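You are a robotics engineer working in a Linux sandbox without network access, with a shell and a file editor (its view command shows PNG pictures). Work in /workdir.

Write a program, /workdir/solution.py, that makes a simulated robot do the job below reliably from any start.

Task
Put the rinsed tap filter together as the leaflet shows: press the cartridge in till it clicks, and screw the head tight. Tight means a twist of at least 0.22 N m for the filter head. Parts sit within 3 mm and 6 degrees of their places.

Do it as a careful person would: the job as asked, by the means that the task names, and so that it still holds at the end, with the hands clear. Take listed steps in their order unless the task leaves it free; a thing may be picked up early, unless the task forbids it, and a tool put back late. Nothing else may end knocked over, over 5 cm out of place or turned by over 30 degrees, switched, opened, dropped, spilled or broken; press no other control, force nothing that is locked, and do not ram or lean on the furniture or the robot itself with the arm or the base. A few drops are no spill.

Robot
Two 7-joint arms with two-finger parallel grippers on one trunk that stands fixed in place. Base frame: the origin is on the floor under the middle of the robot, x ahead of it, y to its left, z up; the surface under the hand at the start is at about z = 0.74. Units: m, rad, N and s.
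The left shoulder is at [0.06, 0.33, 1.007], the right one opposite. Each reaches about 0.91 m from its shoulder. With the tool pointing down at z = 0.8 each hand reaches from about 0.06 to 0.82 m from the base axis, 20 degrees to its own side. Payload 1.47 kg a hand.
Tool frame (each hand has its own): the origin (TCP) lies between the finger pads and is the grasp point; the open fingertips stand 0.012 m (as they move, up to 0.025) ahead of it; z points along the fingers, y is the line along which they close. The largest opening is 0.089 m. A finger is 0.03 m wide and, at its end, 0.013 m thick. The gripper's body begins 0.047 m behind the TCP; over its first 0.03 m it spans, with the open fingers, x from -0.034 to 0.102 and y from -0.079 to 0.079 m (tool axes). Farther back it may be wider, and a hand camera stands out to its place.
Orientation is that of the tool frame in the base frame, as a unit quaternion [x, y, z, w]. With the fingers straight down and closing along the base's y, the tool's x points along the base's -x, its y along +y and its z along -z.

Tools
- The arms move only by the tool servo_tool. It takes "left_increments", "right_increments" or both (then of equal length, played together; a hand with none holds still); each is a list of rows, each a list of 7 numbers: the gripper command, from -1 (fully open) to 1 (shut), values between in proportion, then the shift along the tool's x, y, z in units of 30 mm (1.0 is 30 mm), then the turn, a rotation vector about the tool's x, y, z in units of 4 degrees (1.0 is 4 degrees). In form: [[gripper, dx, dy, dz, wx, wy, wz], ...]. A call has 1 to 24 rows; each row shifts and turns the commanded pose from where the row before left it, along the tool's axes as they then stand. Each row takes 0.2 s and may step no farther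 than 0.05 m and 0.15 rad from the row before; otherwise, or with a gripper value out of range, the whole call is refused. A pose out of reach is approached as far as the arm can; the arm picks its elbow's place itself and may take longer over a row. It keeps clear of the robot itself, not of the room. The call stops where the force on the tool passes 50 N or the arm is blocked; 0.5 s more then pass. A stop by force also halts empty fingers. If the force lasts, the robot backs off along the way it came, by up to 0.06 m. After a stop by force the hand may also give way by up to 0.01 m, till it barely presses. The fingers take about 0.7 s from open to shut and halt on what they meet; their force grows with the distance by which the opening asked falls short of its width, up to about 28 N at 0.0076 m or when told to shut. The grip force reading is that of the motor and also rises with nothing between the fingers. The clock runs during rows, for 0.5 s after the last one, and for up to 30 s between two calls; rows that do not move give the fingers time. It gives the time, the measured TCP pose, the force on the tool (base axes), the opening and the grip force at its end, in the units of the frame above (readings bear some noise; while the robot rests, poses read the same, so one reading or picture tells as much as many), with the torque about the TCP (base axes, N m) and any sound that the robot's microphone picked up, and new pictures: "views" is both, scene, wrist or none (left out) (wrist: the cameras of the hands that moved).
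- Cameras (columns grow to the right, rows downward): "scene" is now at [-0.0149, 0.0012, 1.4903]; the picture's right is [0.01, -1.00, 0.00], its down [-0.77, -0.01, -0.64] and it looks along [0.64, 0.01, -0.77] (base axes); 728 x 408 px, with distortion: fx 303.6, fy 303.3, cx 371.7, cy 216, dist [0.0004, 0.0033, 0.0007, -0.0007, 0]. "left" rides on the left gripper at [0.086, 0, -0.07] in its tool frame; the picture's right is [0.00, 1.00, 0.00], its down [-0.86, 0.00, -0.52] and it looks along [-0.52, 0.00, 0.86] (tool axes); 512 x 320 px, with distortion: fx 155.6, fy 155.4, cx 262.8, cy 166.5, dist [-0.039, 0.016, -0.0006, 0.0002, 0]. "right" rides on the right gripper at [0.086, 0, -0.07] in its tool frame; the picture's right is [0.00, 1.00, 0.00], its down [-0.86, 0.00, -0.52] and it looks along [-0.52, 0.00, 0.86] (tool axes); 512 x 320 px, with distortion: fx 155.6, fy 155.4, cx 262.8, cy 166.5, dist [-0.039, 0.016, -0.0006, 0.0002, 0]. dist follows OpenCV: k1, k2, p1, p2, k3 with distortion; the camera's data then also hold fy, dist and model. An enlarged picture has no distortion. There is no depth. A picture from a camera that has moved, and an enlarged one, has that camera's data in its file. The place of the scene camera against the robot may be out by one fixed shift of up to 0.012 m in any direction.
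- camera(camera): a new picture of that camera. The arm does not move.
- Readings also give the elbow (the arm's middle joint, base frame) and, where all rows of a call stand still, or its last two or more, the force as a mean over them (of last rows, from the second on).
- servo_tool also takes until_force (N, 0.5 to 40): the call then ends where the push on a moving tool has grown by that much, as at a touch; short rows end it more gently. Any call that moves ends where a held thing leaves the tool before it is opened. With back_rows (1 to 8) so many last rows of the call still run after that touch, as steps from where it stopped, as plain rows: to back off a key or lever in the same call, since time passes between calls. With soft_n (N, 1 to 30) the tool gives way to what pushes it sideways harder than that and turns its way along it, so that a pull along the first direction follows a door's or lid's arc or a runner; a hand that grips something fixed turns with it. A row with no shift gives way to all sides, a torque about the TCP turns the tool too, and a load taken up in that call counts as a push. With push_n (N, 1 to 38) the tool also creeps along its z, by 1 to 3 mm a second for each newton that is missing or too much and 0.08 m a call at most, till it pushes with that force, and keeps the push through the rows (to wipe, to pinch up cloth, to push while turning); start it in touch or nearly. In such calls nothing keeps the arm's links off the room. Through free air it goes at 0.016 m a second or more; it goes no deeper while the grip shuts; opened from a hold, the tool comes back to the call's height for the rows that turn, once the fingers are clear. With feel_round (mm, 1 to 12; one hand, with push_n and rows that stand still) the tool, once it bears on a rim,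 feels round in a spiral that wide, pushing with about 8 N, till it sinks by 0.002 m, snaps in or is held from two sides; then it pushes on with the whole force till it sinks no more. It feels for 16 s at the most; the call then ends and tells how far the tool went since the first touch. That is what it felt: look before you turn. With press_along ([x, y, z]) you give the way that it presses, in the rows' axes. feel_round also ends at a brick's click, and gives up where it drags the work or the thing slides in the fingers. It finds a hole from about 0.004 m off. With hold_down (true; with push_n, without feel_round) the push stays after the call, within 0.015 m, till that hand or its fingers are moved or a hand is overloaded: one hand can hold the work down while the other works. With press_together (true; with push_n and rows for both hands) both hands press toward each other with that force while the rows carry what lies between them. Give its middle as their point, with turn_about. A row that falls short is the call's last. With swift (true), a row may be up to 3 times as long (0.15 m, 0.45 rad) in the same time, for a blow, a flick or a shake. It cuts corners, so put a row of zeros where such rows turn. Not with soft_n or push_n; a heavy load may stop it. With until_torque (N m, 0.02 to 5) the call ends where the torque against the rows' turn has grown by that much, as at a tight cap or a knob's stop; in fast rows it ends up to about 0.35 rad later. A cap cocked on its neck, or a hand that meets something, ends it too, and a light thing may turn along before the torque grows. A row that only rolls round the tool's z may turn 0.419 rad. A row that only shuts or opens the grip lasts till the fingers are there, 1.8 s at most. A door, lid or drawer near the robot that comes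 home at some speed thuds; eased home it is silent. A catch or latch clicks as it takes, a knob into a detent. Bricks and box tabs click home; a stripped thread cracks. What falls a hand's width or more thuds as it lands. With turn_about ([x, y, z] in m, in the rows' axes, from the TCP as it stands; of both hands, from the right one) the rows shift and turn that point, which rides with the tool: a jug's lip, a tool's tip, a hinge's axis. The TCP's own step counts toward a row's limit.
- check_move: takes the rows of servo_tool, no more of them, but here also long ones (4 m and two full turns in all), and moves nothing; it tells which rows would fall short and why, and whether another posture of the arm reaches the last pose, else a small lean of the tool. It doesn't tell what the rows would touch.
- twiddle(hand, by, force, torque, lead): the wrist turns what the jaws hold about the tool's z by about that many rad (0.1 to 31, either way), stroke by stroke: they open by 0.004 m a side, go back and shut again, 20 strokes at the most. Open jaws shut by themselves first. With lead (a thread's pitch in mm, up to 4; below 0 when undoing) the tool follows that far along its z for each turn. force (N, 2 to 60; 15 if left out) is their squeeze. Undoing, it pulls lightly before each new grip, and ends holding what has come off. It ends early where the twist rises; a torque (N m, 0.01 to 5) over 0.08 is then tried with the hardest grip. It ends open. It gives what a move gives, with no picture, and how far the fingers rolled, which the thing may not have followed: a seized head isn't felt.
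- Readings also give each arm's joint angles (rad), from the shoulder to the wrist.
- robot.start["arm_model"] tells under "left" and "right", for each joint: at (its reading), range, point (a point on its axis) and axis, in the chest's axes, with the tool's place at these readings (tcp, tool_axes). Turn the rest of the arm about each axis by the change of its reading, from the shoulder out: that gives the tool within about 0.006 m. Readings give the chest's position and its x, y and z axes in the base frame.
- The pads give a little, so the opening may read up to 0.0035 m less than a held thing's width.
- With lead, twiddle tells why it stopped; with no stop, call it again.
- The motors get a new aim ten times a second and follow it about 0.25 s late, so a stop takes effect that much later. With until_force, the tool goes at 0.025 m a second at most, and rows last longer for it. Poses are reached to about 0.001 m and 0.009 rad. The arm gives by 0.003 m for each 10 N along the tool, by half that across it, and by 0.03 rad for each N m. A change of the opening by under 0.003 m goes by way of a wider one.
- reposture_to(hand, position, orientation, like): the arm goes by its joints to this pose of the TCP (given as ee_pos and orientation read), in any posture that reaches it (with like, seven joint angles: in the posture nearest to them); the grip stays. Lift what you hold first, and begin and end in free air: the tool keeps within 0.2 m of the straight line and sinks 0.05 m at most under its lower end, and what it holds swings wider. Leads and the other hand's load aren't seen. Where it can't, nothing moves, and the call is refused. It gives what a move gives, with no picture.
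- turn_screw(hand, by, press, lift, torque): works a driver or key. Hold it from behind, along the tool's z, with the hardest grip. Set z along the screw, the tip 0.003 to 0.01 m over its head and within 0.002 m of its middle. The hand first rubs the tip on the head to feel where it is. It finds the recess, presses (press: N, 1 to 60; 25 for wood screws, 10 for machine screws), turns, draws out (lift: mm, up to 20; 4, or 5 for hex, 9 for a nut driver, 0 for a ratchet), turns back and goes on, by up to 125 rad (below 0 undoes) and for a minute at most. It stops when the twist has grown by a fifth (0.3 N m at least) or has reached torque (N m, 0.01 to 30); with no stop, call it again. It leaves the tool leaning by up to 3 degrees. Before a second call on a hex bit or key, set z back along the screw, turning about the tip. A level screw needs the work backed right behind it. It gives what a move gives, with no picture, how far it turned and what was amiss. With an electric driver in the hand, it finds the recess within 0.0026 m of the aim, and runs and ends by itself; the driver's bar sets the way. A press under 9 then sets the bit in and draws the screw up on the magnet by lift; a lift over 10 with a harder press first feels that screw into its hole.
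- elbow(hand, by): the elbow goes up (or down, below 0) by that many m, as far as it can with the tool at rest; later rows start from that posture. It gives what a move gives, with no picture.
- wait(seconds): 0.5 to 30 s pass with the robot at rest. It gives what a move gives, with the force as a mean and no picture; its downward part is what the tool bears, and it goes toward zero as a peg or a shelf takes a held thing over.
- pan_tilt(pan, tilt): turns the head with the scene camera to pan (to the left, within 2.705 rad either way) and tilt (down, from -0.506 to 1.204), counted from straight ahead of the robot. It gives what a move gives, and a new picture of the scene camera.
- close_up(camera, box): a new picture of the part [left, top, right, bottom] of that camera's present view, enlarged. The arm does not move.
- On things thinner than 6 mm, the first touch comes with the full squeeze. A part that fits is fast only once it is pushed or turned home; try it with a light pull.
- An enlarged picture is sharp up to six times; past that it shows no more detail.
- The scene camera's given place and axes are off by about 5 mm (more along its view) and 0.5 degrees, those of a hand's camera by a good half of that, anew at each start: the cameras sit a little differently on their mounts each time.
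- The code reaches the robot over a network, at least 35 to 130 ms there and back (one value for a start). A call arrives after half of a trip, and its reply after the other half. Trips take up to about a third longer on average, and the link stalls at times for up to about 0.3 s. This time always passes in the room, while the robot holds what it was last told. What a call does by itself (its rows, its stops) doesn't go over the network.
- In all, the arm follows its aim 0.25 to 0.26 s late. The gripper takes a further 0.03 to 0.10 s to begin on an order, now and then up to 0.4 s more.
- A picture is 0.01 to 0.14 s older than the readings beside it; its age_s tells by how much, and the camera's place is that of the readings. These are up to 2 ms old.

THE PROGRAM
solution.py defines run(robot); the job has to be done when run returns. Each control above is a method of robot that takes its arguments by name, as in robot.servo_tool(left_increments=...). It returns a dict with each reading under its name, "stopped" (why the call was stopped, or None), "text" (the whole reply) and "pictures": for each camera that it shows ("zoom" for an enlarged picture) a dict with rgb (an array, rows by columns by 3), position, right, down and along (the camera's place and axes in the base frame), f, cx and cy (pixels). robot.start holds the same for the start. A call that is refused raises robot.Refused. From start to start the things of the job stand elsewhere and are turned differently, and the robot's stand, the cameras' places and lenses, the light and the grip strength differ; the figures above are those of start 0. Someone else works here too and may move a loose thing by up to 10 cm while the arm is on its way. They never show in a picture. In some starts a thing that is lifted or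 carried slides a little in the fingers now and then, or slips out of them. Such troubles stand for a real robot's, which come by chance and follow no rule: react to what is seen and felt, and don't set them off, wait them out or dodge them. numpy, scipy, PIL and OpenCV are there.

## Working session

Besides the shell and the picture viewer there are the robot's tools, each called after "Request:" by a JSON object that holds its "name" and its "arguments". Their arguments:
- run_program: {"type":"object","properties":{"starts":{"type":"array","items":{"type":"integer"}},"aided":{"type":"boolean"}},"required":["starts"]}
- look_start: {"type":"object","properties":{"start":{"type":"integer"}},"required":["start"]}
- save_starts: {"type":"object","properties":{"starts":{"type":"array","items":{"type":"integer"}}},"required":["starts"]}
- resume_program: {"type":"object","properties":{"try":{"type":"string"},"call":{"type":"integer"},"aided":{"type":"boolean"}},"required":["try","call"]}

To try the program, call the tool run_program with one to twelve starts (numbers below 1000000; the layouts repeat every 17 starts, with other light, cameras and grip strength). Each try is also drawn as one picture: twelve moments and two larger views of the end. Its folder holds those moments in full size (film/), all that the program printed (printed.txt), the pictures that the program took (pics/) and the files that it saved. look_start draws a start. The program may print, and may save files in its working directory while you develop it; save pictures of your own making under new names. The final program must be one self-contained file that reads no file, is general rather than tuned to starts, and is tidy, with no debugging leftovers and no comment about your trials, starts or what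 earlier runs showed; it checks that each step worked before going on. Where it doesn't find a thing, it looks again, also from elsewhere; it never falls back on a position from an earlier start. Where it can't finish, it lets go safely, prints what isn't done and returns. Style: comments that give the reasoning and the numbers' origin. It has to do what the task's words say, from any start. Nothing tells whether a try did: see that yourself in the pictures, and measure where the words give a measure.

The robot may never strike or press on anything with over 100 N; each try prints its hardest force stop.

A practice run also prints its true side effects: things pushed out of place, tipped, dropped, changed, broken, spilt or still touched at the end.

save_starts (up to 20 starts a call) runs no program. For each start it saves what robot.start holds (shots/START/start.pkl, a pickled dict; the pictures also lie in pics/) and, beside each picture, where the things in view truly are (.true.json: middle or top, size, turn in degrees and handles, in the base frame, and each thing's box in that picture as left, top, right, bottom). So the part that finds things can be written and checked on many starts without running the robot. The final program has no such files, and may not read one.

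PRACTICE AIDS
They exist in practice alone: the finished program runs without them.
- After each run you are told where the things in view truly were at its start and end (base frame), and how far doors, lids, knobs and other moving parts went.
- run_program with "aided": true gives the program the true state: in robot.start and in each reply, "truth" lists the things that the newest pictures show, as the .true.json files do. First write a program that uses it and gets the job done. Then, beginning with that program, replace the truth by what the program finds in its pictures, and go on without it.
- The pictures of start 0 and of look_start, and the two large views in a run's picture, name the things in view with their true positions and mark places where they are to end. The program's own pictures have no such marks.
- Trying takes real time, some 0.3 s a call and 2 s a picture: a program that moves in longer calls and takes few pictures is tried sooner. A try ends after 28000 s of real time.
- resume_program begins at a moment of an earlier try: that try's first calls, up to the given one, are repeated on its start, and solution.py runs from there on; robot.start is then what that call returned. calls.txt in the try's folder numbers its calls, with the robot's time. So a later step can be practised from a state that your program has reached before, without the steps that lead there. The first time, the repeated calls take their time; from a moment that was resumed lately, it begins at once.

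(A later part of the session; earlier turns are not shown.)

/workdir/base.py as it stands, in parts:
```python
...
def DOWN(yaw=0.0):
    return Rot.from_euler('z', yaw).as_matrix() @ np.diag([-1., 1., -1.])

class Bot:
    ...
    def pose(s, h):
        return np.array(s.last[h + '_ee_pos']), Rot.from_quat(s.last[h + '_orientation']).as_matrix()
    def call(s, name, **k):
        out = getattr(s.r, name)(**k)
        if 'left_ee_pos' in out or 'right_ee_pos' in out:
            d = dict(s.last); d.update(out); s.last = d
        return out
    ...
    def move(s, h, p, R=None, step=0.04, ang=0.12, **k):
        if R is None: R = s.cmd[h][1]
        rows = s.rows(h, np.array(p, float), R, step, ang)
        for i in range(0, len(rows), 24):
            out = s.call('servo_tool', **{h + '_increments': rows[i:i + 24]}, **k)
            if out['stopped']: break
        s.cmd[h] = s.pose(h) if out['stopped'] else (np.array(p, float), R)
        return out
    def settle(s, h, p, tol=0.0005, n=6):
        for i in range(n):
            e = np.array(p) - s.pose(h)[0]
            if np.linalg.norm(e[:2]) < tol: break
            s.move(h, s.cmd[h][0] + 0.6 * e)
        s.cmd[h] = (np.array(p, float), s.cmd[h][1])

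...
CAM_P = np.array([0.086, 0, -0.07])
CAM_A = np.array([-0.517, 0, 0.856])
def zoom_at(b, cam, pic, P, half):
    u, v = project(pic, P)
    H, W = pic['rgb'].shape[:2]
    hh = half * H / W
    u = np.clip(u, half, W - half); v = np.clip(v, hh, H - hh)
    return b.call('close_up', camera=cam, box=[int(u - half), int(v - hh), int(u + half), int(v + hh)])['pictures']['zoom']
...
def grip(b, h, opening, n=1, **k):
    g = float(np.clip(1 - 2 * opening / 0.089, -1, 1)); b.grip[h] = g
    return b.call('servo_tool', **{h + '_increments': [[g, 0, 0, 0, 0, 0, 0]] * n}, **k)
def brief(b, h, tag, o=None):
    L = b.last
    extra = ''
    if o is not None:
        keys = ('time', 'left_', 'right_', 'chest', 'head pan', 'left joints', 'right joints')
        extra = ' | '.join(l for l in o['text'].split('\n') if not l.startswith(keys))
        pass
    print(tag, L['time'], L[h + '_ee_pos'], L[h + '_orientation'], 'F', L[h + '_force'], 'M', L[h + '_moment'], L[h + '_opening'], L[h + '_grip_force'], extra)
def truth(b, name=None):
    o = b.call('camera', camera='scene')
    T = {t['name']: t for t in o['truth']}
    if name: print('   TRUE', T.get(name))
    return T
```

View /workdir/pics/a.png

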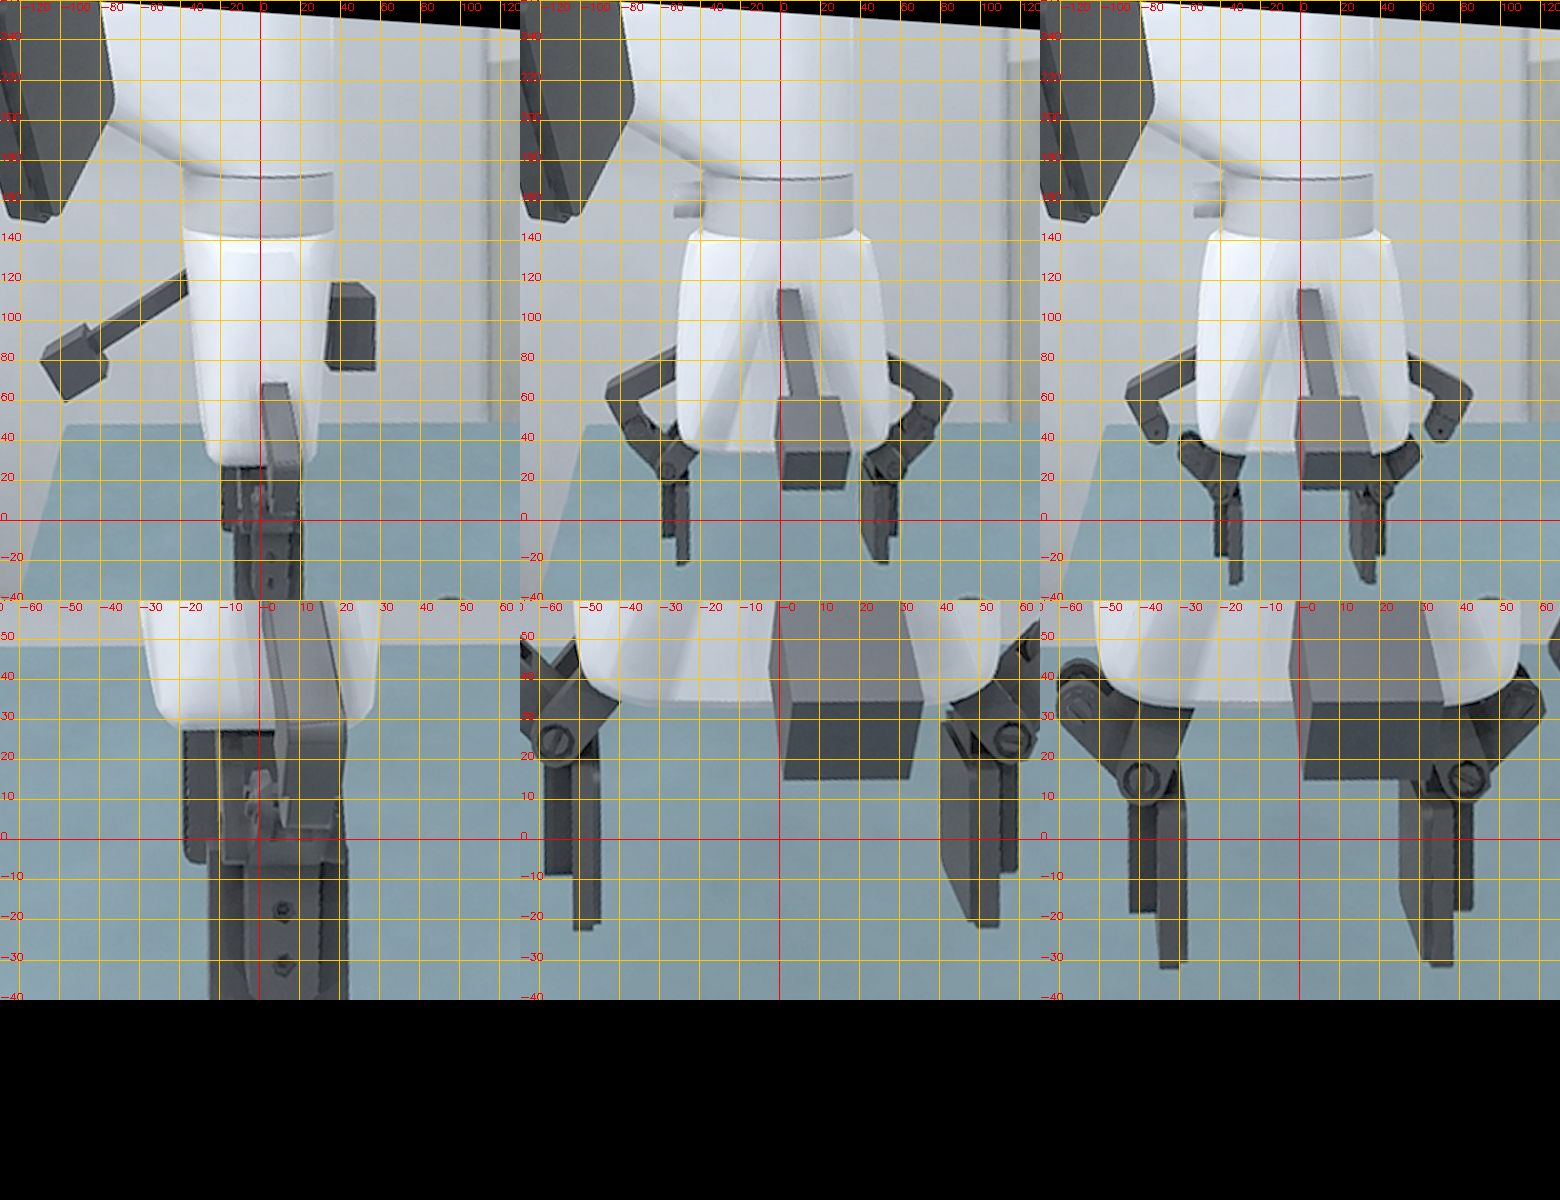

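```bash
cd /workdir; grep -n -E " (95|96|97|98)\.[0-9] s" runs/007_start7/calls.txt; cat > probe7.py <<'EOF'
def run(robot):
    b = Bot(robot)
    h = 'right'; D = DOWN(0); r = np.radians
    T = truth(b)
    bowl = np.array(T['filter bowl']['centre'])
    def xy(p, z): return [p[0], p[1], z]
    def down(p, zs, R, lim):
        for z in zs:
            e = np.array(p[:2]) - b.pose(h)[0][:2]
            o = b.move(h, [*(b.cmd[h][0][:2] + 0.5 * e), z], R, step=0.004, until_force=lim); brief(b, h, f'z {z:.3f}', o)
            if o['stopped']: break
    b.move(h, xy(bowl, 0.92), D)
    c = T['sealing ring']['centre']
    grip(b, h, 0.075)
    R = DOWN(r(90))
    b.move(h, xy(c, 0.92), R); b.move(h, xy(c, 0.80), R); b.settle(h, xy(c, 0.80))
    b.move(h, xy(c, 0.754 + 0.0216), R, step=0.005); brief(b, h, 'at')
    o = grip(b, h, 0.0, views='wrist'); brief(b, h, 'grip', o)
    b.move(h, xy(c, 0.885), R); truth(b, 'sealing ring'); b.move(h, xy(bowl, 0.885), R); b.settle(h, xy(bowl, 0.88)); brief(b, h, 'over'); truth(b, 'sealing ring')
    b.call('camera', camera='right')
    down(bowl, np.arange(0.87, 0.80, -0.004), R, 4)
    truth(b, 'sealing ring')
    o = grip(b, h, 0.07); brief(b, h, 'rel', o); truth(b, 'sealing ring')
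    b.move(h, xy(bowl, 0.92), R, views='wrist')
    b.move(h, xy(bowl, 0.92), D, views='wrist')
    c = T['filter head']['centre']
    grip(b, h, 0.08)
    b.move(h, xy(c, 0.92), D); b.move(h, xy(c, 0.84), D); b.settle(h, xy(c, 0.84))
    b.move(h, xy(c, 0.765 + 0.0216), D, step=0.01); brief(b, h, 'at')
    o = grip(b, h, 0, views='wrist'); brief(b, h, 'grip', o)
    b.move(h, xy(c, 0.89), D); b.move(h, xy(bowl, 0.89), D); b.settle(h, xy(bowl, 0.885)); brief(b, h, 'over'); truth(b, 'filter head')
    down(bowl, np.arange(0.875, 0.83, -0.003), D, 4)
    truth(b, 'filter head')
EOF
cat base.py probe7.py > solution.py
```

```text
99:99 95.2 s servo_tool
100:100 95.2 s camera
101:101 96.4 s servo_tool
102:102 97.3 s servo_tool
103:103 98.8 s servo_tool
```

Request:
{"name": "resume_program", "arguments": {"try": "007_start7", "call": 101, "aided": true}}

```text
start 7: the program ran to its end; ended at 151 s after 55 calls; force stops 0; side effects: filter head is still touched; picture: runs/009_start7/film.png
truly, at the start (base frame, m): mesh sleeve middle [0.42, -0.106, 0.776], turned -42.0 degrees; sealing ring middle [0.51, -0.18, 0.76], turned -90.0 degrees; filter cartridge middle [0.651, -0.057, 0.791], turned 34.0 degrees; filter head middle [0.488, 0.044, 0.778], turned 68.0 degrees; filter bowl middle [0.555, -0.06, 0.782], turned -90.0 degrees; steel plate middle [0.555, -0.06, 0.751], turned -90.0 degrees
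truly, at the end (base frame, m): mesh sleeve middle [0.556, -0.059, 0.792], turned -41.0 degrees; sealing ring middle [0.51, -0.18, 0.76], turned -90.0 degrees; filter cartridge middle [0.556, -0.06, 0.798], turned 33.0 degrees; filter head middle [0.539, -0.053, 0.866], turned 53.0 degrees; filter bowl middle [0.555, -0.06, 0.782], turned -90.0 degrees; steel plate middle [0.555, -0.06, 0.751], turned -90.0 degrees; tap filter leaflet middle [0.854, -0.008, 0.873], turned -107.0 degrees
519, 0.855, 0.001, -0.011] F [-0.2, 0.0, 0.5] M [0.01, 0.04, 0.0] 0.0 23.1 
   TRUE {'name': 'sealing ring', 'centre': [0.51, -0.18, 0.76], 'size': [0.057, 0.057, 0.004], 'yaw': -90.0, 'tilt': 0, 'foot_top_z': [0.758, 0.762]}
over 120.5 [0.5584, -0.0582, 0.8798] [-0.51, 0.86, -0.001, -0.012] F [0.3, -0.1, 0.4] M [0.01, -0.01, -0.02] 0.0 22.8 
   TRUE {'name': 'sealing ring', 'centre': [0.51, -0.18, 0.76], 'size': [0.057, 0.057, 0.004], 'yaw': -90.0, 'tilt': 0, 'foot_top_z': [0.758, 0.762]}
z 0.870 121.8 [0.5568, -0.0569, 0.8707] [-0.51, 0.86, 0.0, -0.011] F [-0.3, 0.5, -0.9] M [0.0, -0.04, -0.01] 0.0 23.0 
z 0.866 122.7 [0.5547, -0.0582, 0.867] [-0.511, 0.86, -0.001, -0.012] F [0.8, 0.3, -0.5] M [0.01, 0.02, 0.01] 0.0 22.7 
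z 0.862 123.7 [0.5549, -0.059, 0.8634] [-0.51, 0.86, 0.0, -0.011] F [0.0, 0.0, 2.6] M [-0.01, -0.01, -0.01] 0.0 22.3 
z 0.858 124.9 [0.555, -0.0595, 0.8634] [-0.51, 0.86, -0.001, -0.01] F [-0.2, -0.2, 1.2] M [0.03, 0.0, 0.02] 0.0 22.7 stopped in row 2 (right hand): the force on the tool changed by as much as was asked; the commanded pose now lies on the row's line, as far along as the tool got
   TRUE {'name': 'sealing ring', 'centre': [0.51, -0.18, 0.76], 'size': [0.057, 0.057, 0.004], 'yaw': -90.0, 'tilt': 0, 'foot_top_z': [0.758, 0.762]}
rel 126.3 [0.5554, -0.0595, 0.8636] [-0.51, 0.86, 0.001, -0.013] F [-0.3, 0.4, 0.7] M [-0.01, 0.04, -0.02] 0.0695 0.0 
   TRUE {'name': 'sealing ring', 'centre': [0.51, -0.18, 0.76], 'size': [0.057, 0.057, 0.004], 'yaw': -90.0, 'tilt': 0, 'foot_top_z': [0.758, 0.762]}
at 140.6 [0.4845, 0.0437, 0.7885] [0.217, 0.976, -0.006, -0.007] F [-0.1, 0.3, -0.8] M [-0.01, -0.02, -0.02] 0.0795 0.0 
grip 142.3 [0.4846, 0.0441, 0.7889] [0.217, 0.976, -0.006, -0.007] F [0.1, 0.6, -0.7] M [0.03, 0.0, 0.01] 0.0562 27.6 
over 149.4 [0.5565, -0.0585, 0.8854] [0.216, 0.976, -0.007, -0.007] F [-0.4, -0.3, -0.4] M [-0.05, 0.01, 0.0] 0.0562 27.9 
   TRUE {'name': 'filter head', 'centre': [0.541, -0.052, 0.875], 'size': [0.057, 0.057, 0.056], 'yaw': 53.0, 'tilt': 0, 'foot_top_z': [0.847, 0.903]}
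z 0.875 150.8 [0.5551, -0.0598, 0.877] [0.216, 0.976, -0.007, -0.007] F [0.0, -0.1, -0.1] M [-0.03, 0.0, 0.03] 0.0562 27.5 stopped in row 3 (right hand): the force on the tool changed by as much as was asked; the commanded pose now lies on the row's line, as far along as the tool got
   TRUE {'name': 'filter head', 'centre': [0.539, -0.053, 0.866], 'size': [0.057, 0.057, 0.056], 'yaw': 53.0, 'tilt': 0, 'foot_top_z': [0.838, 0.895]}
```

```bash
cd /workdir; d=$(ls -d runs/* | tail -1); cut -c1-250 $d/printed.txt | sed 's/\[-*0.[0-9]*, -*[01].[0-9]*, -*0.00*[0-9]*, -*0.00*[0-9]*\]//' | head -32; tail -4 $d/calls.txt
```

```text
at 110.5 [0.5048, -0.1829, 0.7979]  F [-0.9, 0.0, -0.4] M [-0.05, -0.06, 0.0] 0.0744 0.1 
grip 111.8 [0.5047, -0.1829, 0.7979]  F [-0.2, 0.0, 0.5] M [0.01, 0.04, 0.0] 0.0 23.1 
   TRUE {'name': 'sealing ring', 'centre': [0.51, -0.18, 0.76], 'size': [0.057, 0.057, 0.004], 'yaw': -90.0, 'tilt': 0, 'foot_top_z': [0.758, 0.762]}
over 120.5 [0.5584, -0.0582, 0.8798]  F [0.3, -0.1, 0.4] M [0.01, -0.01, -0.02] 0.0 22.8 
   TRUE {'name': 'sealing ring', 'centre': [0.51, -0.18, 0.76], 'size': [0.057, 0.057, 0.004], 'yaw': -90.0, 'tilt': 0, 'foot_top_z': [0.758, 0.762]}
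z 0.870 121.8 [0.5568, -0.0569, 0.8707]  F [-0.3, 0.5, -0.9] M [0.0, -0.04, -0.01] 0.0 23.0 
z 0.866 122.7 [0.5547, -0.0582, 0.867]  F [0.8, 0.3, -0.5] M [0.01, 0.02, 0.01] 0.0 22.7 
z 0.862 123.7 [0.5549, -0.059, 0.8634]  F [0.0, 0.0, 2.6] M [-0.01, -0.01, -0.01] 0.0 22.3 
z 0.858 124.9 [0.555, -0.0595, 0.8634]  F [-0.2, -0.2, 1.2] M [0.03, 0.0, 0.02] 0.0 22.7 stopped in row 2 (right hand): the force on the tool changed by as much as was asked; the commanded pose now lies on the row's line, 
   TRUE {'name': 'sealing ring', 'centre': [0.51, -0.18, 0.76], 'size': [0.057, 0.057, 0.004], 'yaw': -90.0, 'tilt': 0, 'foot_top_z': [0.758, 0.762]}
rel 126.3 [0.5554, -0.0595, 0.8636]  F [-0.3, 0.4, 0.7] M [-0.01, 0.04, -0.02] 0.0695 0.0 
   TRUE {'name': 'sealing ring', 'centre': [0.51, -0.18, 0.76], 'size': [0.057, 0.057, 0.004], 'yaw': -90.0, 'tilt': 0, 'foot_top_z': [0.758, 0.762]}
at 140.6 [0.4845, 0.0437, 0.7885]  F [-0.1, 0.3, -0.8] M [-0.01, -0.02, -0.02] 0.0795 0.0 
grip 142.3 [0.4846, 0.0441, 0.7889]  F [0.1, 0.6, -0.7] M [0.03, 0.0, 0.01] 0.0562 27.6 
over 149.4 [0.5565, -0.0585, 0.8854]  F [-0.4, -0.3, -0.4] M [-0.05, 0.01, 0.0] 0.0562 27.9 
   TRUE {'name': 'filter head', 'centre': [0.541, -0.052, 0.875], 'size': [0.057, 0.057, 0.056], 'yaw': 53.0, 'tilt': 0, 'foot_top_z': [0.847, 0.903]}
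z 0.875 150.8 [0.5551, -0.0598, 0.877]  F [0.0, -0.1, -0.1] M [-0.03, 0.0, 0.03] 0.0562 27.5 stopped in row 3 (right hand): the force on the tool changed by as much as was asked; the commanded pose now lies on the row's 
   TRUE {'name': 'filter head', 'centre': [0.539, -0.053, 0.866], 'size': [0.057, 0.057, 0.056], 'yaw': 53.0, 'tilt': 0, 'foot_top_z': [0.838, 0.895]}
153 149.4 s servo_tool
154 149.4 s camera
155 150.8 s servo_tool
156 150.9 s camera
```

```bash
cd /workdir; sed -i 's/R = DOWN(r(90))/R = DOWN(r(-90))/' probe7.py; cat base.py probe7.py > solution.py
```

```text
(no output)
```

Request:
{"name": "resume_program", "arguments": {"try": "007_start7", "call": 101, "aided": true}}

```text
start 7: the program ran to its end; ended at 154 s after 59 calls; force stops 0; side effects: filter head is still touched; picture: runs/010_start7/film.png
truly, at the start (base frame, m): mesh sleeve middle [0.42, -0.106, 0.776], turned -42.0 degrees; sealing ring middle [0.51, -0.18, 0.76], turned -90.0 degrees; filter cartridge middle [0.651, -0.057, 0.791], turned 34.0 degrees; filter head middle [0.488, 0.044, 0.778], turned 68.0 degrees; filter bowl middle [0.555, -0.06, 0.782], turned -90.0 degrees; steel plate middle [0.555, -0.06, 0.751], turned -90.0 degrees
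truly, at the end (base frame, m): mesh sleeve middle [0.554, -0.059, 0.792], turned -42.0 degrees; sealing ring middle [0.554, -0.06, 0.802], turned -90.0 degrees; filter cartridge middle [0.554, -0.06, 0.798], turned 33.0 degrees; filter head middle [0.554, -0.06, 0.838], turned 68.0 degrees; filter bowl middle [0.554, -0.06, 0.782], turned -90.0 degrees; steel plate middle [0.555, -0.06, 0.751], turned -90.0 degrees; tap filter leaflet middle [0.854, -0.008, 0.873], turned -107.0 degrees
ded pose now lies on the row's line, as far along as the tool got
   TRUE {'name': 'sealing ring', 'centre': [0.554, -0.061, 0.818], 'size': [0.057, 0.057, 0.004], 'yaw': -90.0, 'tilt': 9, 'foot_top_z': [0.81, 0.826]}
rel 129.4 [0.5543, -0.0597, 0.8306] [0.707, 0.707, -0.001, 0.0] F [0.1, 0.7, 0.8] M [-0.01, 0.02, 0.0] 0.0699 0.0 
   TRUE {'name': 'sealing ring', 'centre': [0.555, -0.06, 0.802], 'size': [0.057, 0.057, 0.004], 'yaw': -90.0, 'tilt': 0, 'foot_top_z': [0.8, 0.804]}
at 140.2 [0.4878, 0.045, 0.7878] [0.0, 1.0, 0.001, -0.002] F [-0.2, 0.2, -0.4] M [0.03, 0.02, 0.02] 0.08 0.1 
grip 141.9 [0.4883, 0.0446, 0.7885] [0.0, 1.0, 0.002, -0.001] F [-0.3, -0.1, -0.2] M [0.05, -0.05, -0.01] 0.0568 27.3 
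over 146.2 [0.5547, -0.0602, 0.8851] [0.0, 1.0, 0.002, -0.002] F [-0.9, -0.1, 0.1] M [0.01, 0.01, 0.0] 0.0568 27.9 
   TRUE {'name': 'filter head', 'centre': [0.554, -0.06, 0.875], 'size': [0.057, 0.057, 0.056], 'yaw': 68.0, 'tilt': 0, 'foot_top_z': [0.846, 0.903]}
z 0.875 147.4 [0.5551, -0.061, 0.8742] [0.001, 1.0, 0.001, -0.002] F [-1.0, 0.4, -1.6] M [-0.02, 0.03, -0.01] 0.0568 28.2 
z 0.872 148.1 [0.5561, -0.0608, 0.8713] [0.001, 1.0, 0.002, -0.002] F [-0.2, 0.4, -0.3] M [0.01, 0.0, -0.01] 0.0568 28.2 
z 0.869 148.8 [0.5551, -0.0606, 0.8682] [0.001, 1.0, 0.002, -0.001] F [-0.3, -0.6, 0.2] M [0.02, 0.0, -0.03] 0.0568 28.1 
z 0.866 149.6 [0.556, -0.06, 0.8646] [0.001, 1.0, 0.002, -0.002] F [-0.6, -0.6, -1.2] M [-0.02, -0.01, -0.01] 0.0568 27.8 
z 0.863 150.3 [0.5548, -0.059, 0.8619] [0.0, 1.0, 0.002, -0.002] F [-0.7, -0.4, -0.7] M [0.01, -0.02, 0.01] 0.0568 28.1 
z 0.860 151.1 [0.5556, -0.0594, 0.8595] [0.0, 1.0, 0.002, -0.002] F [0.2, 0.0, -0.6] M [0.04, 0.04, 0.02] 0.0568 27.7 
z 0.857 151.8 [0.5554, -0.0606, 0.8568] [0.0, 1.0, 0.002, -0.002] F [1.1, 0.4, -0.4] M [-0.01, 0.0, -0.04] 0.0568 28.0 
z 0.854 152.6 [0.5541, -0.0607, 0.8532] [0.0, 1.0, 0.001, -0.002] F [0.9, 0.1, -0.6] M [-0.03, -0.03, 0.01] 0.0568 27.9 
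z 0.851 153.3 [0.5559, -0.0594, 0.8498] [0.001, 1.0, 0.001, -0.002] F [-1.0, -0.2, -0.3] M [0.0, 0.0, -0.01] 0.0568 28.3 
z 0.848 154.4 [0.5552, -0.0597, 0.8486] [0.0, 1.0, 0.002, -0.002] F [-0.1, 0.1, 1.1] M [0.01, 0.0, -0.01] 0.0568 27.5 stopped in row 1 (right hand): the force on the tool changed by as much as was asked; the commanded pose now lies on the row's line, as far along as the tool got
   TRUE {'name': 'filter head', 'centre': [0.554, -0.06, 0.838], 'size': [0.057, 0.057, 0.056], 'yaw': 68.0, 'tilt': 0, 'foot_top_z': [0.81, 0.866]}
```

```bash
cd /workdir; d=$(ls -d runs/* | tail -1); cut -c1-200 $d/printed.txt | sed 's/\[-*0.[0-9]*, -*[01].[0-9]*, -*0.00*[0-9]*, -*0.00*[0-9]*\]//' | head -28; tail -4 $d/calls.txt
```

```text
at 110.8 [0.5087, -0.1792, 0.7749]  F [-0.4, 0.0, 0.7] M [0.0, -0.03, -0.02] 0.0744 0.1 
grip 112.4 [0.5087, -0.1794, 0.7749]  F [-0.4, -1.2, -1.4] M [0.02, -0.01, 0.0] 0.0563 27.6 
   TRUE {'name': 'sealing ring', 'centre': [0.509, -0.181, 0.873], 'size': [0.057, 0.057, 0.004], 'yaw': -90.0, 'tilt': 7, 'foot_top_z': [0.867, 0.878]}
over 116.6 [0.555, -0.0602, 0.8812]  F [-0.4, -0.1, 0.8] M [0.0, 0.02, -0.02] 0.0563 27.8 
   TRUE {'name': 'sealing ring', 'centre': [0.555, -0.061, 0.869], 'size': [0.057, 0.057, 0.004], 'yaw': -90.0, 'tilt': 7, 'foot_top_z': [0.863, 0.874]}
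z 0.870 117.9 [0.5548, -0.0602, 0.8704]  F [0.1, 0.2, -0.2] M [-0.03, 0.01, -0.02] 0.0563 28.1 
z 0.866 118.8 [0.5548, -0.0612, 0.8663]  F [0.9, 0.2, -1.3] M [-0.02, 0.0, 0.0] 0.0563 27.6 
z 0.862 119.8 [0.5549, -0.0608, 0.8625]  F [0.9, -0.4, 0.6] M [-0.02, -0.02, 0.01] 0.0563 28.4 
z 0.858 120.7 [0.555, -0.0602, 0.8585]  F [0.5, -0.5, 0.2] M [-0.01, -0.02, -0.02] 0.0563 28.3 
z 0.854 121.6 [0.5555, -0.0595, 0.8541]  F [-0.1, -0.1, -0.5] M [-0.03, -0.01, -0.02] 0.0563 28.4 
z 0.850 122.6 [0.555, -0.0597, 0.8502]  F [-0.1, 0.4, 0.3] M [-0.01, -0.02, 0.0] 0.0563 27.7 
z 0.846 123.5 [0.556, -0.0602, 0.8463]  F [-0.3, -0.1, -0.4] M [-0.01, 0.01, 0.01] 0.0563 28.0 
z 0.842 124.5 [0.5549, -0.0598, 0.842]  F [-0.4, 0.6, -0.2] M [-0.05, -0.02, -0.03] 0.0563 27.7 
z 0.838 125.4 [0.5546, -0.0605, 0.8382]  F [0.0, 0.5, -1.1] M [-0.01, -0.01, 0.01] 0.0563 27.5 
z 0.834 126.3 [0.5539, -0.0603, 0.8336]  F [-0.8, -0.2, -0.1] M [0.02, 0.02, -0.01] 0.0563 27.9 
z 0.830 127.3 [0.555, -0.0605, 0.8313]  F [0.5, -0.9, 2.3] M [0.02, -0.08, 0.02] 0.0563 28.0 
z 0.826 128.4 [0.5544, -0.0598, 0.8307]  F [-0.1, 0.0, -0.9] M [-0.02, 0.03, -0.02] 0.0563 27.7 stopped in row 2 (right hand): the force on the tool changed by as much as 
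   TRUE {'name': 'sealing ring', 'centre': [0.554, -0.061, 0.818], 'size': [0.057, 0.057, 0.004], 'yaw': -90.0, 'tilt': 9, 'foot_top_z': [0.81, 0.826]}
rel 129.4 [0.5543, -0.0597, 0.8306]  F [0.1, 0.7, 0.8] M [-0.01, 0.02, 0.0] 0.0699 0.0 
   TRUE {'name': 'sealing ring', 'centre': [0.555, -0.06, 0.802], 'size': [0.057, 0.057, 0.004], 'yaw': -90.0, 'tilt': 0, 'foot_top_z': [0.8, 0.804]}
at 140.2 [0.4878, 0.045, 0.7878]  F [-0.2, 0.2, -0.4] M [0.03, 0.02, 0.02] 0.08 0.1 
grip 141.9 [0.4883, 0.0446, 0.7885]  F [-0.3, -0.1, -0.2] M [0.05, -0.05, -0.01] 0.0568 27.3 
over 146.2 [0.5547, -0.0602, 0.8851]  F [-0.9, -0.1, 0.1] M [0.01, 0.01, 0.0] 0.0568 27.9 
   TRUE {'name': 'filter head', 'centre': [0.554, -0.06, 0.875], 'size': [0.057, 0.057, 0.056], 'yaw': 68.0, 'tilt': 0, 'foot_top_z': [0.846, 0.903]}
z 0.875 147.4 [0.5551, -0.061, 0.8742]  F [-1.0, 0.4, -1.6] M [-0.02, 0.03, -0.01] 0.0568 28.2 
z 0.872 148.1 [0.5561, -0.0608, 0.8713]  F [-0.2, 0.4, -0.3] M [0.01, 0.0, -0.01] 0.0568 28.2 
z 0.869 148.8 [0.5551, -0.0606, 0.8682]  F [-0.3, -0.6, 0.2] M [0.02, 0.0, -0.03] 0.0568 28.1 
z 0.866 149.6 [0.556, -0.06, 0.8646]  F [-0.6, -0.6, -1.2] M [-0.02, -0.01, -0.01] 0.0568 27.8 
157 152.6 s servo_tool
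158 153.3 s servo_tool
159 154.4 s servo_tool
160 154.4 s camera
```

```bash
cd /workdir; cat > probe8.py <<'EOF'
def run(robot):
    b = Bot(robot)
    h = 'right'; r = np.radians
    tot = 0
    for stroke in range(5):
        for i in range(10):
            o = b.call('servo_tool', right_increments=[[1, 0, 0, 0, 0, 0, 3.5]] * 2 + [[1, 0, 0, 0, 0, 0, 0]] * 0, push_n=4, until_torque=0.2)
            tot += 28
            brief(b, h, f'{tot}', o)
            if o['stopped']: break
        truth(b, 'filter head')
        if o['stopped']: break
        b.cmd[h] = b.pose(h)
        grip(b, h, 0.07)
        b.call('servo_tool', right_increments=[[b.grip[h], 0, 0, 0, 0, 0, -5]] * 14)
        grip(b, h, 0)
        brief(b, h, 'regrip')
    for i in range(8):
        o = b.call('servo_tool', right_increments=[[1, 0, 0, 0, 0, 0, 0.5]] * 2 + [[1, 0, 0, 0, 0, 0, 0]] * 3)
        brief(b, h, f'more {i}', o)
        if abs(b.last['right_moment'][2]) > 1.2: break
    truth(b, 'filter head')
EOF
cat base.py probe8.py > solution.py
```

```text
(no output)
```

Request:
{"name": "resume_program", "arguments": {"try": "010_start7", "call": 159, "aided": true}}

```text
start 7: the program ran to its end; ended at 232 s after 67 calls; force stops 0; side effects: filter head is still touched; picture: runs/011_start7/film.png
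truly, at the start (base frame, m): mesh sleeve middle [0.42, -0.106, 0.776], turned -42.0 degrees; sealing ring middle [0.51, -0.18, 0.76], turned -90.0 degrees; filter cartridge middle [0.651, -0.057, 0.791], turned 34.0 degrees; filter head middle [0.488, 0.044, 0.778], turned 68.0 degrees; filter bowl middle [0.555, -0.06, 0.782], turned -90.0 degrees; steel plate middle [0.555, -0.06, 0.751], turned -90.0 degrees
truly, at the end (base frame, m): mesh sleeve middle [0.554, -0.061, 0.793], turned -45.0 degrees; sealing ring middle [0.554, -0.061, 0.803], turned -92.0 degrees; filter cartridge middle [0.555, -0.06, 0.798], turned 31.0 degrees; filter head middle [0.554, -0.061, 0.833], turned -1.0 degrees; filter bowl middle [0.555, -0.06, 0.783], turned -92.0 degrees; steel plate middle [0.555, -0.06, 0.751], turned -90.0 degrees; tap filter leaflet middle [0.854, -0.008, 0.873], turned -107.0 degrees
2] 0.0563 27.8 
980 206.9 [0.5544, -0.0604, 0.8393] [0.94, 0.34, 0.004, -0.005] F [1.2, 3.2, 2.7] M [0.2, -0.06, 0.05] 0.0563 28.1 
1008 207.9 [0.5547, -0.0608, 0.8391] [0.994, 0.105, 0.003, -0.007] F [2.3, 4.0, 3.4] M [0.32, -0.05, 0.05] 0.0563 27.8 
1036 208.9 [0.5552, -0.0612, 0.8387] [0.99, -0.138, 0.002, -0.008] F [2.5, 3.3, 2.4] M [0.27, -0.04, 0.01] 0.0563 28.0 
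1064 209.9 [0.5553, -0.0617, 0.8383] [0.927, -0.375, 0.0, -0.007] F [3.7, 1.7, 2.6] M [0.12, -0.16, 0.01] 0.0563 28.2 
1092 210.8 [0.555, -0.0619, 0.8381] [0.81, -0.587, 0.0, -0.005] F [1.1, 2.2, 5.2] M [0.12, -0.21, 0.01] 0.0563 27.7 
1120 211.7 [0.5548, -0.0621, 0.8381] [-0.644, 0.765, 0.001, 0.003] F [1.7, 0.9, 3.7] M [0.01, -0.19, 0.03] 0.0563 27.6 
   TRUE {'name': 'filter head', 'centre': [0.555, -0.061, 0.832], 'size': [0.057, 0.057, 0.056], 'yaw': 28.0, 'tilt': 0, 'foot_top_z': [0.804, 0.86]}
regrip 217.9 [0.5536, -0.0614, 0.8367] [0.0, 1.0, 0.004, 0.0] F [-0.1, 3.0, 2.2] M [0.1, -0.07, 0.03] 0.0568 27.6 
1148 219.2 [0.5543, -0.0609, 0.8365] [0.189, 0.982, 0.003, -0.003] F [0.3, 1.9, 1.3] M [0.08, 0.0, -0.13] 0.0557 26.6 stopped in row 2 (right hand): the torque grew by the amount asked; the commanded pose is now the measured one
   TRUE {'name': 'filter head', 'centre': [0.555, -0.061, 0.832], 'size': [0.057, 0.057, 0.056], 'yaw': 11.0, 'tilt': 1, 'foot_top_z': [0.804, 0.861]}
more 0 220.8 [0.5535, -0.0612, 0.8366] [0.22, 0.975, 0.005, 0.0] F [1.8, 1.1, -1.3] M [0.12, -0.21, 0.05] 0.0557 26.7 
more 1 222.3 [0.5531, -0.0609, 0.8367] [0.247, 0.969, 0.007, -0.001] F [2.8, 1.9, -1.1] M [0.04, -0.18, 0.57] 0.0557 27.0 
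more 2 223.9 [0.5539, -0.0608, 0.8367] [0.279, 0.96, 0.004, -0.002] F [3.8, 1.0, -0.2] M [-0.02, -0.07, 0.69] 0.0557 26.3 
more 3 225.4 [0.554, -0.0601, 0.8367] [0.309, 0.951, 0.003, -0.003] F [0.9, -1.8, -2.0] M [-0.1, 0.05, 0.92] 0.0557 26.5 
more 4 227.0 [0.5528, -0.0594, 0.8367] [0.345, 0.939, 0.004, -0.005] F [-0.2, 2.8, -1.0] M [0.09, 0.08, 0.7] 0.0568 27.9 
more 5 228.5 [0.5546, -0.0606, 0.8366] [0.38, 0.925, 0.004, -0.004] F [0.3, -0.9, 0.1] M [-0.04, 0.03, 0.57] 0.0568 28.3 
more 6 230.1 [0.5534, -0.0594, 0.8366] [0.412, 0.911, 0.006, -0.004] F [0.6, 3.7, -0.8] M [0.07, -0.04, 0.51] 0.0568 27.7 
more 7 231.6 [0.5544, -0.0611, 0.8365] [0.446, 0.895, 0.006, -0.002] F [2.6, 2.3, 0.0] M [0.05, -0.06, 0.31] 0.0567 27.9 
   TRUE {'name': 'filter head', 'centre': [0.554, -0.061, 0.833], 'size': [0.057, 0.057, 0.056], 'yaw': -1.0, 'tilt': 1, 'foot_top_z': [0.804, 0.861]}
```

```bash
cd /workdir; d=$(ls -d runs/* | tail -1); cut -c1-300 $d/printed.txt | head -42; tail -4 $d/calls.txt
```

```text
28 155.2 [0.554, -0.0595, 0.8531] [0.242, 0.97, 0.003, 0.001] F [-0.7, 0.0, 5.4] M [0.03, -0.12, 0.01] 0.0569 27.7 
56 156.1 [0.5541, -0.0611, 0.8496] [0.473, 0.881, 0.004, -0.001] F [0.8, 0.9, -1.3] M [0.1, -0.12, 0.01] 0.0569 28.0 
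84 157.1 [0.555, -0.0608, 0.849] [0.672, 0.741, 0.001, -0.001] F [1.4, -0.6, 5.5] M [-0.02, -0.07, 0.03] 0.0569 28.0 
112 158.0 [0.5545, -0.0608, 0.8489] [0.83, 0.558, 0.003, -0.001] F [2.2, 0.7, 2.6] M [0.03, -0.08, 0.03] 0.0569 27.3 
140 158.9 [0.5547, -0.0605, 0.8487] [0.941, 0.339, 0.002, -0.001] F [2.1, 0.2, 4.1] M [-0.03, -0.15, 0.0] 0.0569 27.6 
168 159.9 [0.5543, -0.0607, 0.8487] [0.995, 0.099, 0.002, -0.001] F [1.6, 0.7, 3.1] M [-0.08, -0.05, 0.03] 0.0569 27.8 
196 161.0 [0.5547, -0.0608, 0.8486] [0.99, -0.142, 0.0, -0.004] F [0.1, 0.6, 4.1] M [0.01, -0.04, 0.07] 0.0569 27.6 
224 162.1 [0.5547, -0.0604, 0.8484] [0.926, -0.377, 0.0, -0.001] F [1.0, 2.6, 2.3] M [0.0, -0.1, 0.01] 0.0569 27.6 
252 163.0 [0.5545, -0.0606, 0.8483] [0.809, -0.588, -0.001, -0.004] F [1.2, 1.9, 3.5] M [-0.03, -0.04, 0.03] 0.0569 27.4 
280 164.1 [0.5545, -0.0602, 0.8482] [-0.641, 0.767, 0.001, 0.004] F [1.6, 1.3, 4.3] M [0.02, -0.08, 0.04] 0.0569 27.6 
   TRUE {'name': 'filter head', 'centre': [0.555, -0.06, 0.837], 'size': [0.057, 0.057, 0.056], 'yaw': 148.0, 'tilt': 0, 'foot_top_z': [0.809, 0.865]}
regrip 170.3 [0.5541, -0.0614, 0.847] [0.002, 1.0, 0.004, -0.001] F [0.3, 2.6, 2.3] M [0.1, 0.0, 0.0] 0.0563 27.6 
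308 171.2 [0.5538, -0.0608, 0.847] [0.243, 0.97, 0.004, -0.003] F [-0.5, 1.4, 3.4] M [0.06, 0.03, 0.01] 0.0563 27.8 
336 172.2 [0.5539, -0.0606, 0.8469] [0.469, 0.883, 0.005, -0.003] F [0.0, 2.2, 4.0] M [0.05, 0.04, 0.03] 0.0563 27.9 
364 173.1 [0.5546, -0.0599, 0.8465] [0.67, 0.743, 0.003, -0.003] F [1.4, 4.0, 3.2] M [0.21, 0.0, 0.02] 0.0563 28.2 
392 174.1 [0.5546, -0.06, 0.8464] [0.829, 0.56, 0.005, -0.002] F [2.1, 3.0, 2.1] M [0.22, -0.06, 0.05] 0.0563 27.8 
420 175.0 [0.5551, -0.0605, 0.8464] [0.939, 0.343, 0.003, -0.006] F [1.8, 3.1, 3.2] M [0.18, -0.18, 0.0] 0.0563 28.4 
448 175.9 [0.5553, -0.0605, 0.8461] [0.995, 0.105, 0.002, -0.004] F [2.4, 2.6, 2.6] M [0.15, -0.08, 0.03] 0.0563 28.1 
476 177.0 [0.5554, -0.0609, 0.8459] [0.99, -0.14, 0.001, -0.004] F [2.4, 1.4, 2.9] M [0.16, -0.11, 0.04] 0.0563 27.7 
504 177.9 [0.5554, -0.061, 0.8455] [0.927, -0.375, 0.0, -0.003] F [2.3, 1.0, 2.7] M [0.1, -0.1, 0.03] 0.0563 27.6 
532 178.9 [0.5552, -0.0615, 0.8454] [0.809, -0.588, -0.002, -0.003] F [1.9, 1.0, 3.6] M [0.05, -0.18, 0.02] 0.0563 27.7 
560 179.8 [0.5549, -0.0611, 0.8452] [-0.641, 0.767, 0.0, 0.002] F [0.0, 1.6, 2.8] M [-0.07, -0.11, 0.0] 0.0563 27.6 
   TRUE {'name': 'filter head', 'centre': [0.555, -0.06, 0.835], 'size': [0.057, 0.057, 0.056], 'yaw': -132.0, 'tilt': 0, 'foot_top_z': [0.807, 0.863]}
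regrip 186.2 [0.5534, -0.0615, 0.8436] [0.001, 1.0, 0.005, -0.001] F [0.4, 3.0, 1.8] M [0.19, -0.02, 0.05] 0.0565 27.7 
588 187.2 [0.5536, -0.0608, 0.8434] [0.241, 0.97, 0.005, -0.003] F [1.0, 4.7, 2.5] M [0.23, 0.03, 0.07] 0.0565 28.2 
616 188.1 [0.5539, -0.0603, 0.8433] [0.47, 0.882, 0.005, -0.002] F [1.5, 3.8, 4.5] M [0.14, 0.02, 0.02] 0.0565 27.8 
644 189.1 [0.5543, -0.0604, 0.8434] [0.669, 0.743, 0.004, -0.003] F [1.4, 2.9, 4.3] M [0.14, 0.04, 0.02] 0.0565 27.7 
672 190.0 [0.5545, -0.0611, 0.8434] [0.83, 0.558, 0.003, -0.004] F [1.0, 4.1, 4.0] M [0.18, -0.04, 0.06] 0.0565 27.6 
700 190.9 [0.5545, -0.0611, 0.8432] [0.939, 0.343, 0.003, -0.004] F [0.9, 3.4, 3.2] M [0.14, 0.02, 0.04] 0.0565 27.1 
728 191.9 [0.5544, -0.0613, 0.8429] [0.995, 0.104, 0.002, -0.005] F [1.4, 2.7, 5.0] M [0.25, 0.04, 0.03] 0.0565 28.4 
756 192.8 [0.5547, -0.0608, 0.8428] [0.99, -0.139, 0.001, -0.004] F [1.3, 2.6, 3.3] M [0.21, 0.06, 0.02] 0.0565 27.5 
784 193.8 [0.555, -0.0617, 0.8422] [0.927, -0.375, 0.0, -0.008] F [2.1, 3.2, 1.3] M [0.26, -0.07, 0.03] 0.0565 27.7 
812 194.8 [0.5553, -0.0618, 0.8418] [0.808, -0.589, -0.001, -0.005] F [2.1, 2.6, 1.5] M [0.2, -0.15, 0.01] 0.0565 28.2 
840 195.8 [0.5549, -0.0617, 0.8416] [-0.644, 0.765, 0.001, 0.004] F [0.2, 0.4, 4.0] M [0.12, -0.1, 0.03] 0.0565 27.7 
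   TRUE {'name': 'filter head', 'centre': [0.555, -0.06, 0.834], 'size': [0.057, 0.057, 0.056], 'yaw': -51.0, 'tilt': 0, 'foot_top_z': [0.806, 0.862]}
regrip 202.0 [0.5532, -0.0619, 0.84] [-0.001, 1.0, 0.005, -0.002] F [0.0, 3.1, 2.3] M [0.09, -0.01, 0.02] 0.0568 28.0 
868 202.9 [0.5533, -0.0609, 0.8398] [0.242, 0.97, 0.003, -0.003] F [0.0, 3.6, 4.2] M [0.09, 0.06, 0.06] 0.0568 27.0 
896 203.8 [0.5536, -0.0605, 0.8397] [0.47, 0.883, 0.005, -0.004] F [1.1, 4.4, 3.7] M [0.22, -0.02, 0.05] 0.0568 27.9 
924 204.8 [0.554, -0.0601, 0.8396] [0.668, 0.744, 0.004, -0.002] F [1.7, 3.3, 2.9] M [0.18, 0.04, 0.02] 0.0568 27.4 
952 205.7 [0.5543, -0.0604, 0.8396] [0.829, 0.559, 0.003, -0.004] F [2.3, 3.6, 2.9] M [0.16, -0.08, 0.02] 0.0563 27.8 
980 206.9 [0.5544, -0.0604, 0.8393] [0.94, 0.34, 0.004, -0.005] F [1.2, 3.2, 2.7] M [0.2, -0.06, 0.05] 0.0563 28.1 
1008 207.9 [0.5547, -0.0608, 0.8391] [0.994, 0.105, 0.003, -0.007] F [2.3, 4.0, 3.4] M [0.32, -0.05, 0.05] 0.0563 27.8 
223 228.5 s servo_tool
224 230.1 s servo_tool
225 231.6 s servo_tool
226 231.6 s camera
```

```bash
cd /workdir; cat > probe9.py <<'EOF'
import pickle
def run(robot):
    b = Bot(robot); r = np.radians
    T = {t['name']: t for t in robot.start['truth']}
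    b.move('left', [0.33, 0.36, 1.05]); b.move('right', [0.33, -0.36, 1.05])
    data = []
    o = b.call('camera', camera='scene'); T.update({t['name']: t for t in o['truth']})
    data.append(dict(cam='scene', what='all', pic=o['pictures']['scene']))
    bowl = np.array(T['filter bowl']['centre'])
    data.append(dict(cam='scene', what='zoom', pic=zoom_at(b, 'scene', o['pictures']['scene'], bowl + [0.08, 0, 0.05], 170)))
    lens = {h: robot.start['pictures'][h] for h in ('left', 'right')}
    def shot(h, P, half, what):
        p, R = b.pose(h)
        pic = dict(lens[h]); pic['position'] = p + R @ CAM_P
        pic['right'] = R[:, 1]; pic['along'] = R @ CAM_A; pic['down'] = np.cross(pic['along'], pic['right'])
        z = zoom_at(b, h, pic, P, half)
        data.append(dict(cam=h, what=what, pic=z, tool=(p, R), q=b.last[h + '_joint angles'], elbow=b.last[h + '_elbow']))
    def view(h, P, R, dist, along, what, half=50):
        al = np.array(along) / np.linalg.norm(along)
        o = b.move(h, P - R @ (CAM_P + dist * al), R)
        if 'out of reach' in o['text']: print(h, what, o['text'].split('\n')[-1]); b.cmd[h] = b.pose(h)
        shot(h, P, half, what)
    for h, sg in (('right', -1), ('left', 1)):
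        if h == 'left' and bowl[0] > 0.62: continue
        P = bowl + [0, 0, 0.01]
        view(h, P, DOWN(0), 0.32, [-0.2, 0, 1], 'bowl')
        data.append(dict(cam=h, what='all', pic=b.call('camera', camera=h)['pictures'][h]))
        view(h, P, DOWN(0), 0.20, CAM_A, 'bowl')
        view(h, P, DOWN(0) @ Rot.from_euler('x', r(20 * sg)).as_matrix(), 0.21, CAM_A, 'bowl')
        view(h, P, DOWN(r(90 * sg)), 0.20, CAM_A, 'bowl')
        view(h, P, Rot.from_euler('y', r(-20)).as_matrix() @ DOWN(r(170 * sg)), 0.21, CAM_A, 'bowl')
        view(h, P, DOWN(r(90 * sg)), 0.22, [-0.2, 0, 1], 'bowl')
        for n in ('filter cartridge', 'mesh sleeve', 'filter head', 'sealing ring'):
            P = np.array(T[n]['centre'])
            if (P[1] < bowl[1] + 0.05) != (h == 'right'): continue
            lean = Rot.from_euler('y', r(-20 if P[0] > 0.68 else 0)).as_matrix()
            view(h, P, lean @ DOWN(0), 0.23, CAM_A, n)
            view(h, P, lean @ DOWN(r(70 * sg)), 0.23, CAM_A, n)
        b.move(h, [0.33, 0.36 * sg, 1.05], DOWN(0))
    pickle.dump(dict(T=T, data=data, start=robot.start), open('data.pkl', 'wb'))
EOF
cat base.py probe9.py > solution.py
```

```text
(no output)
```

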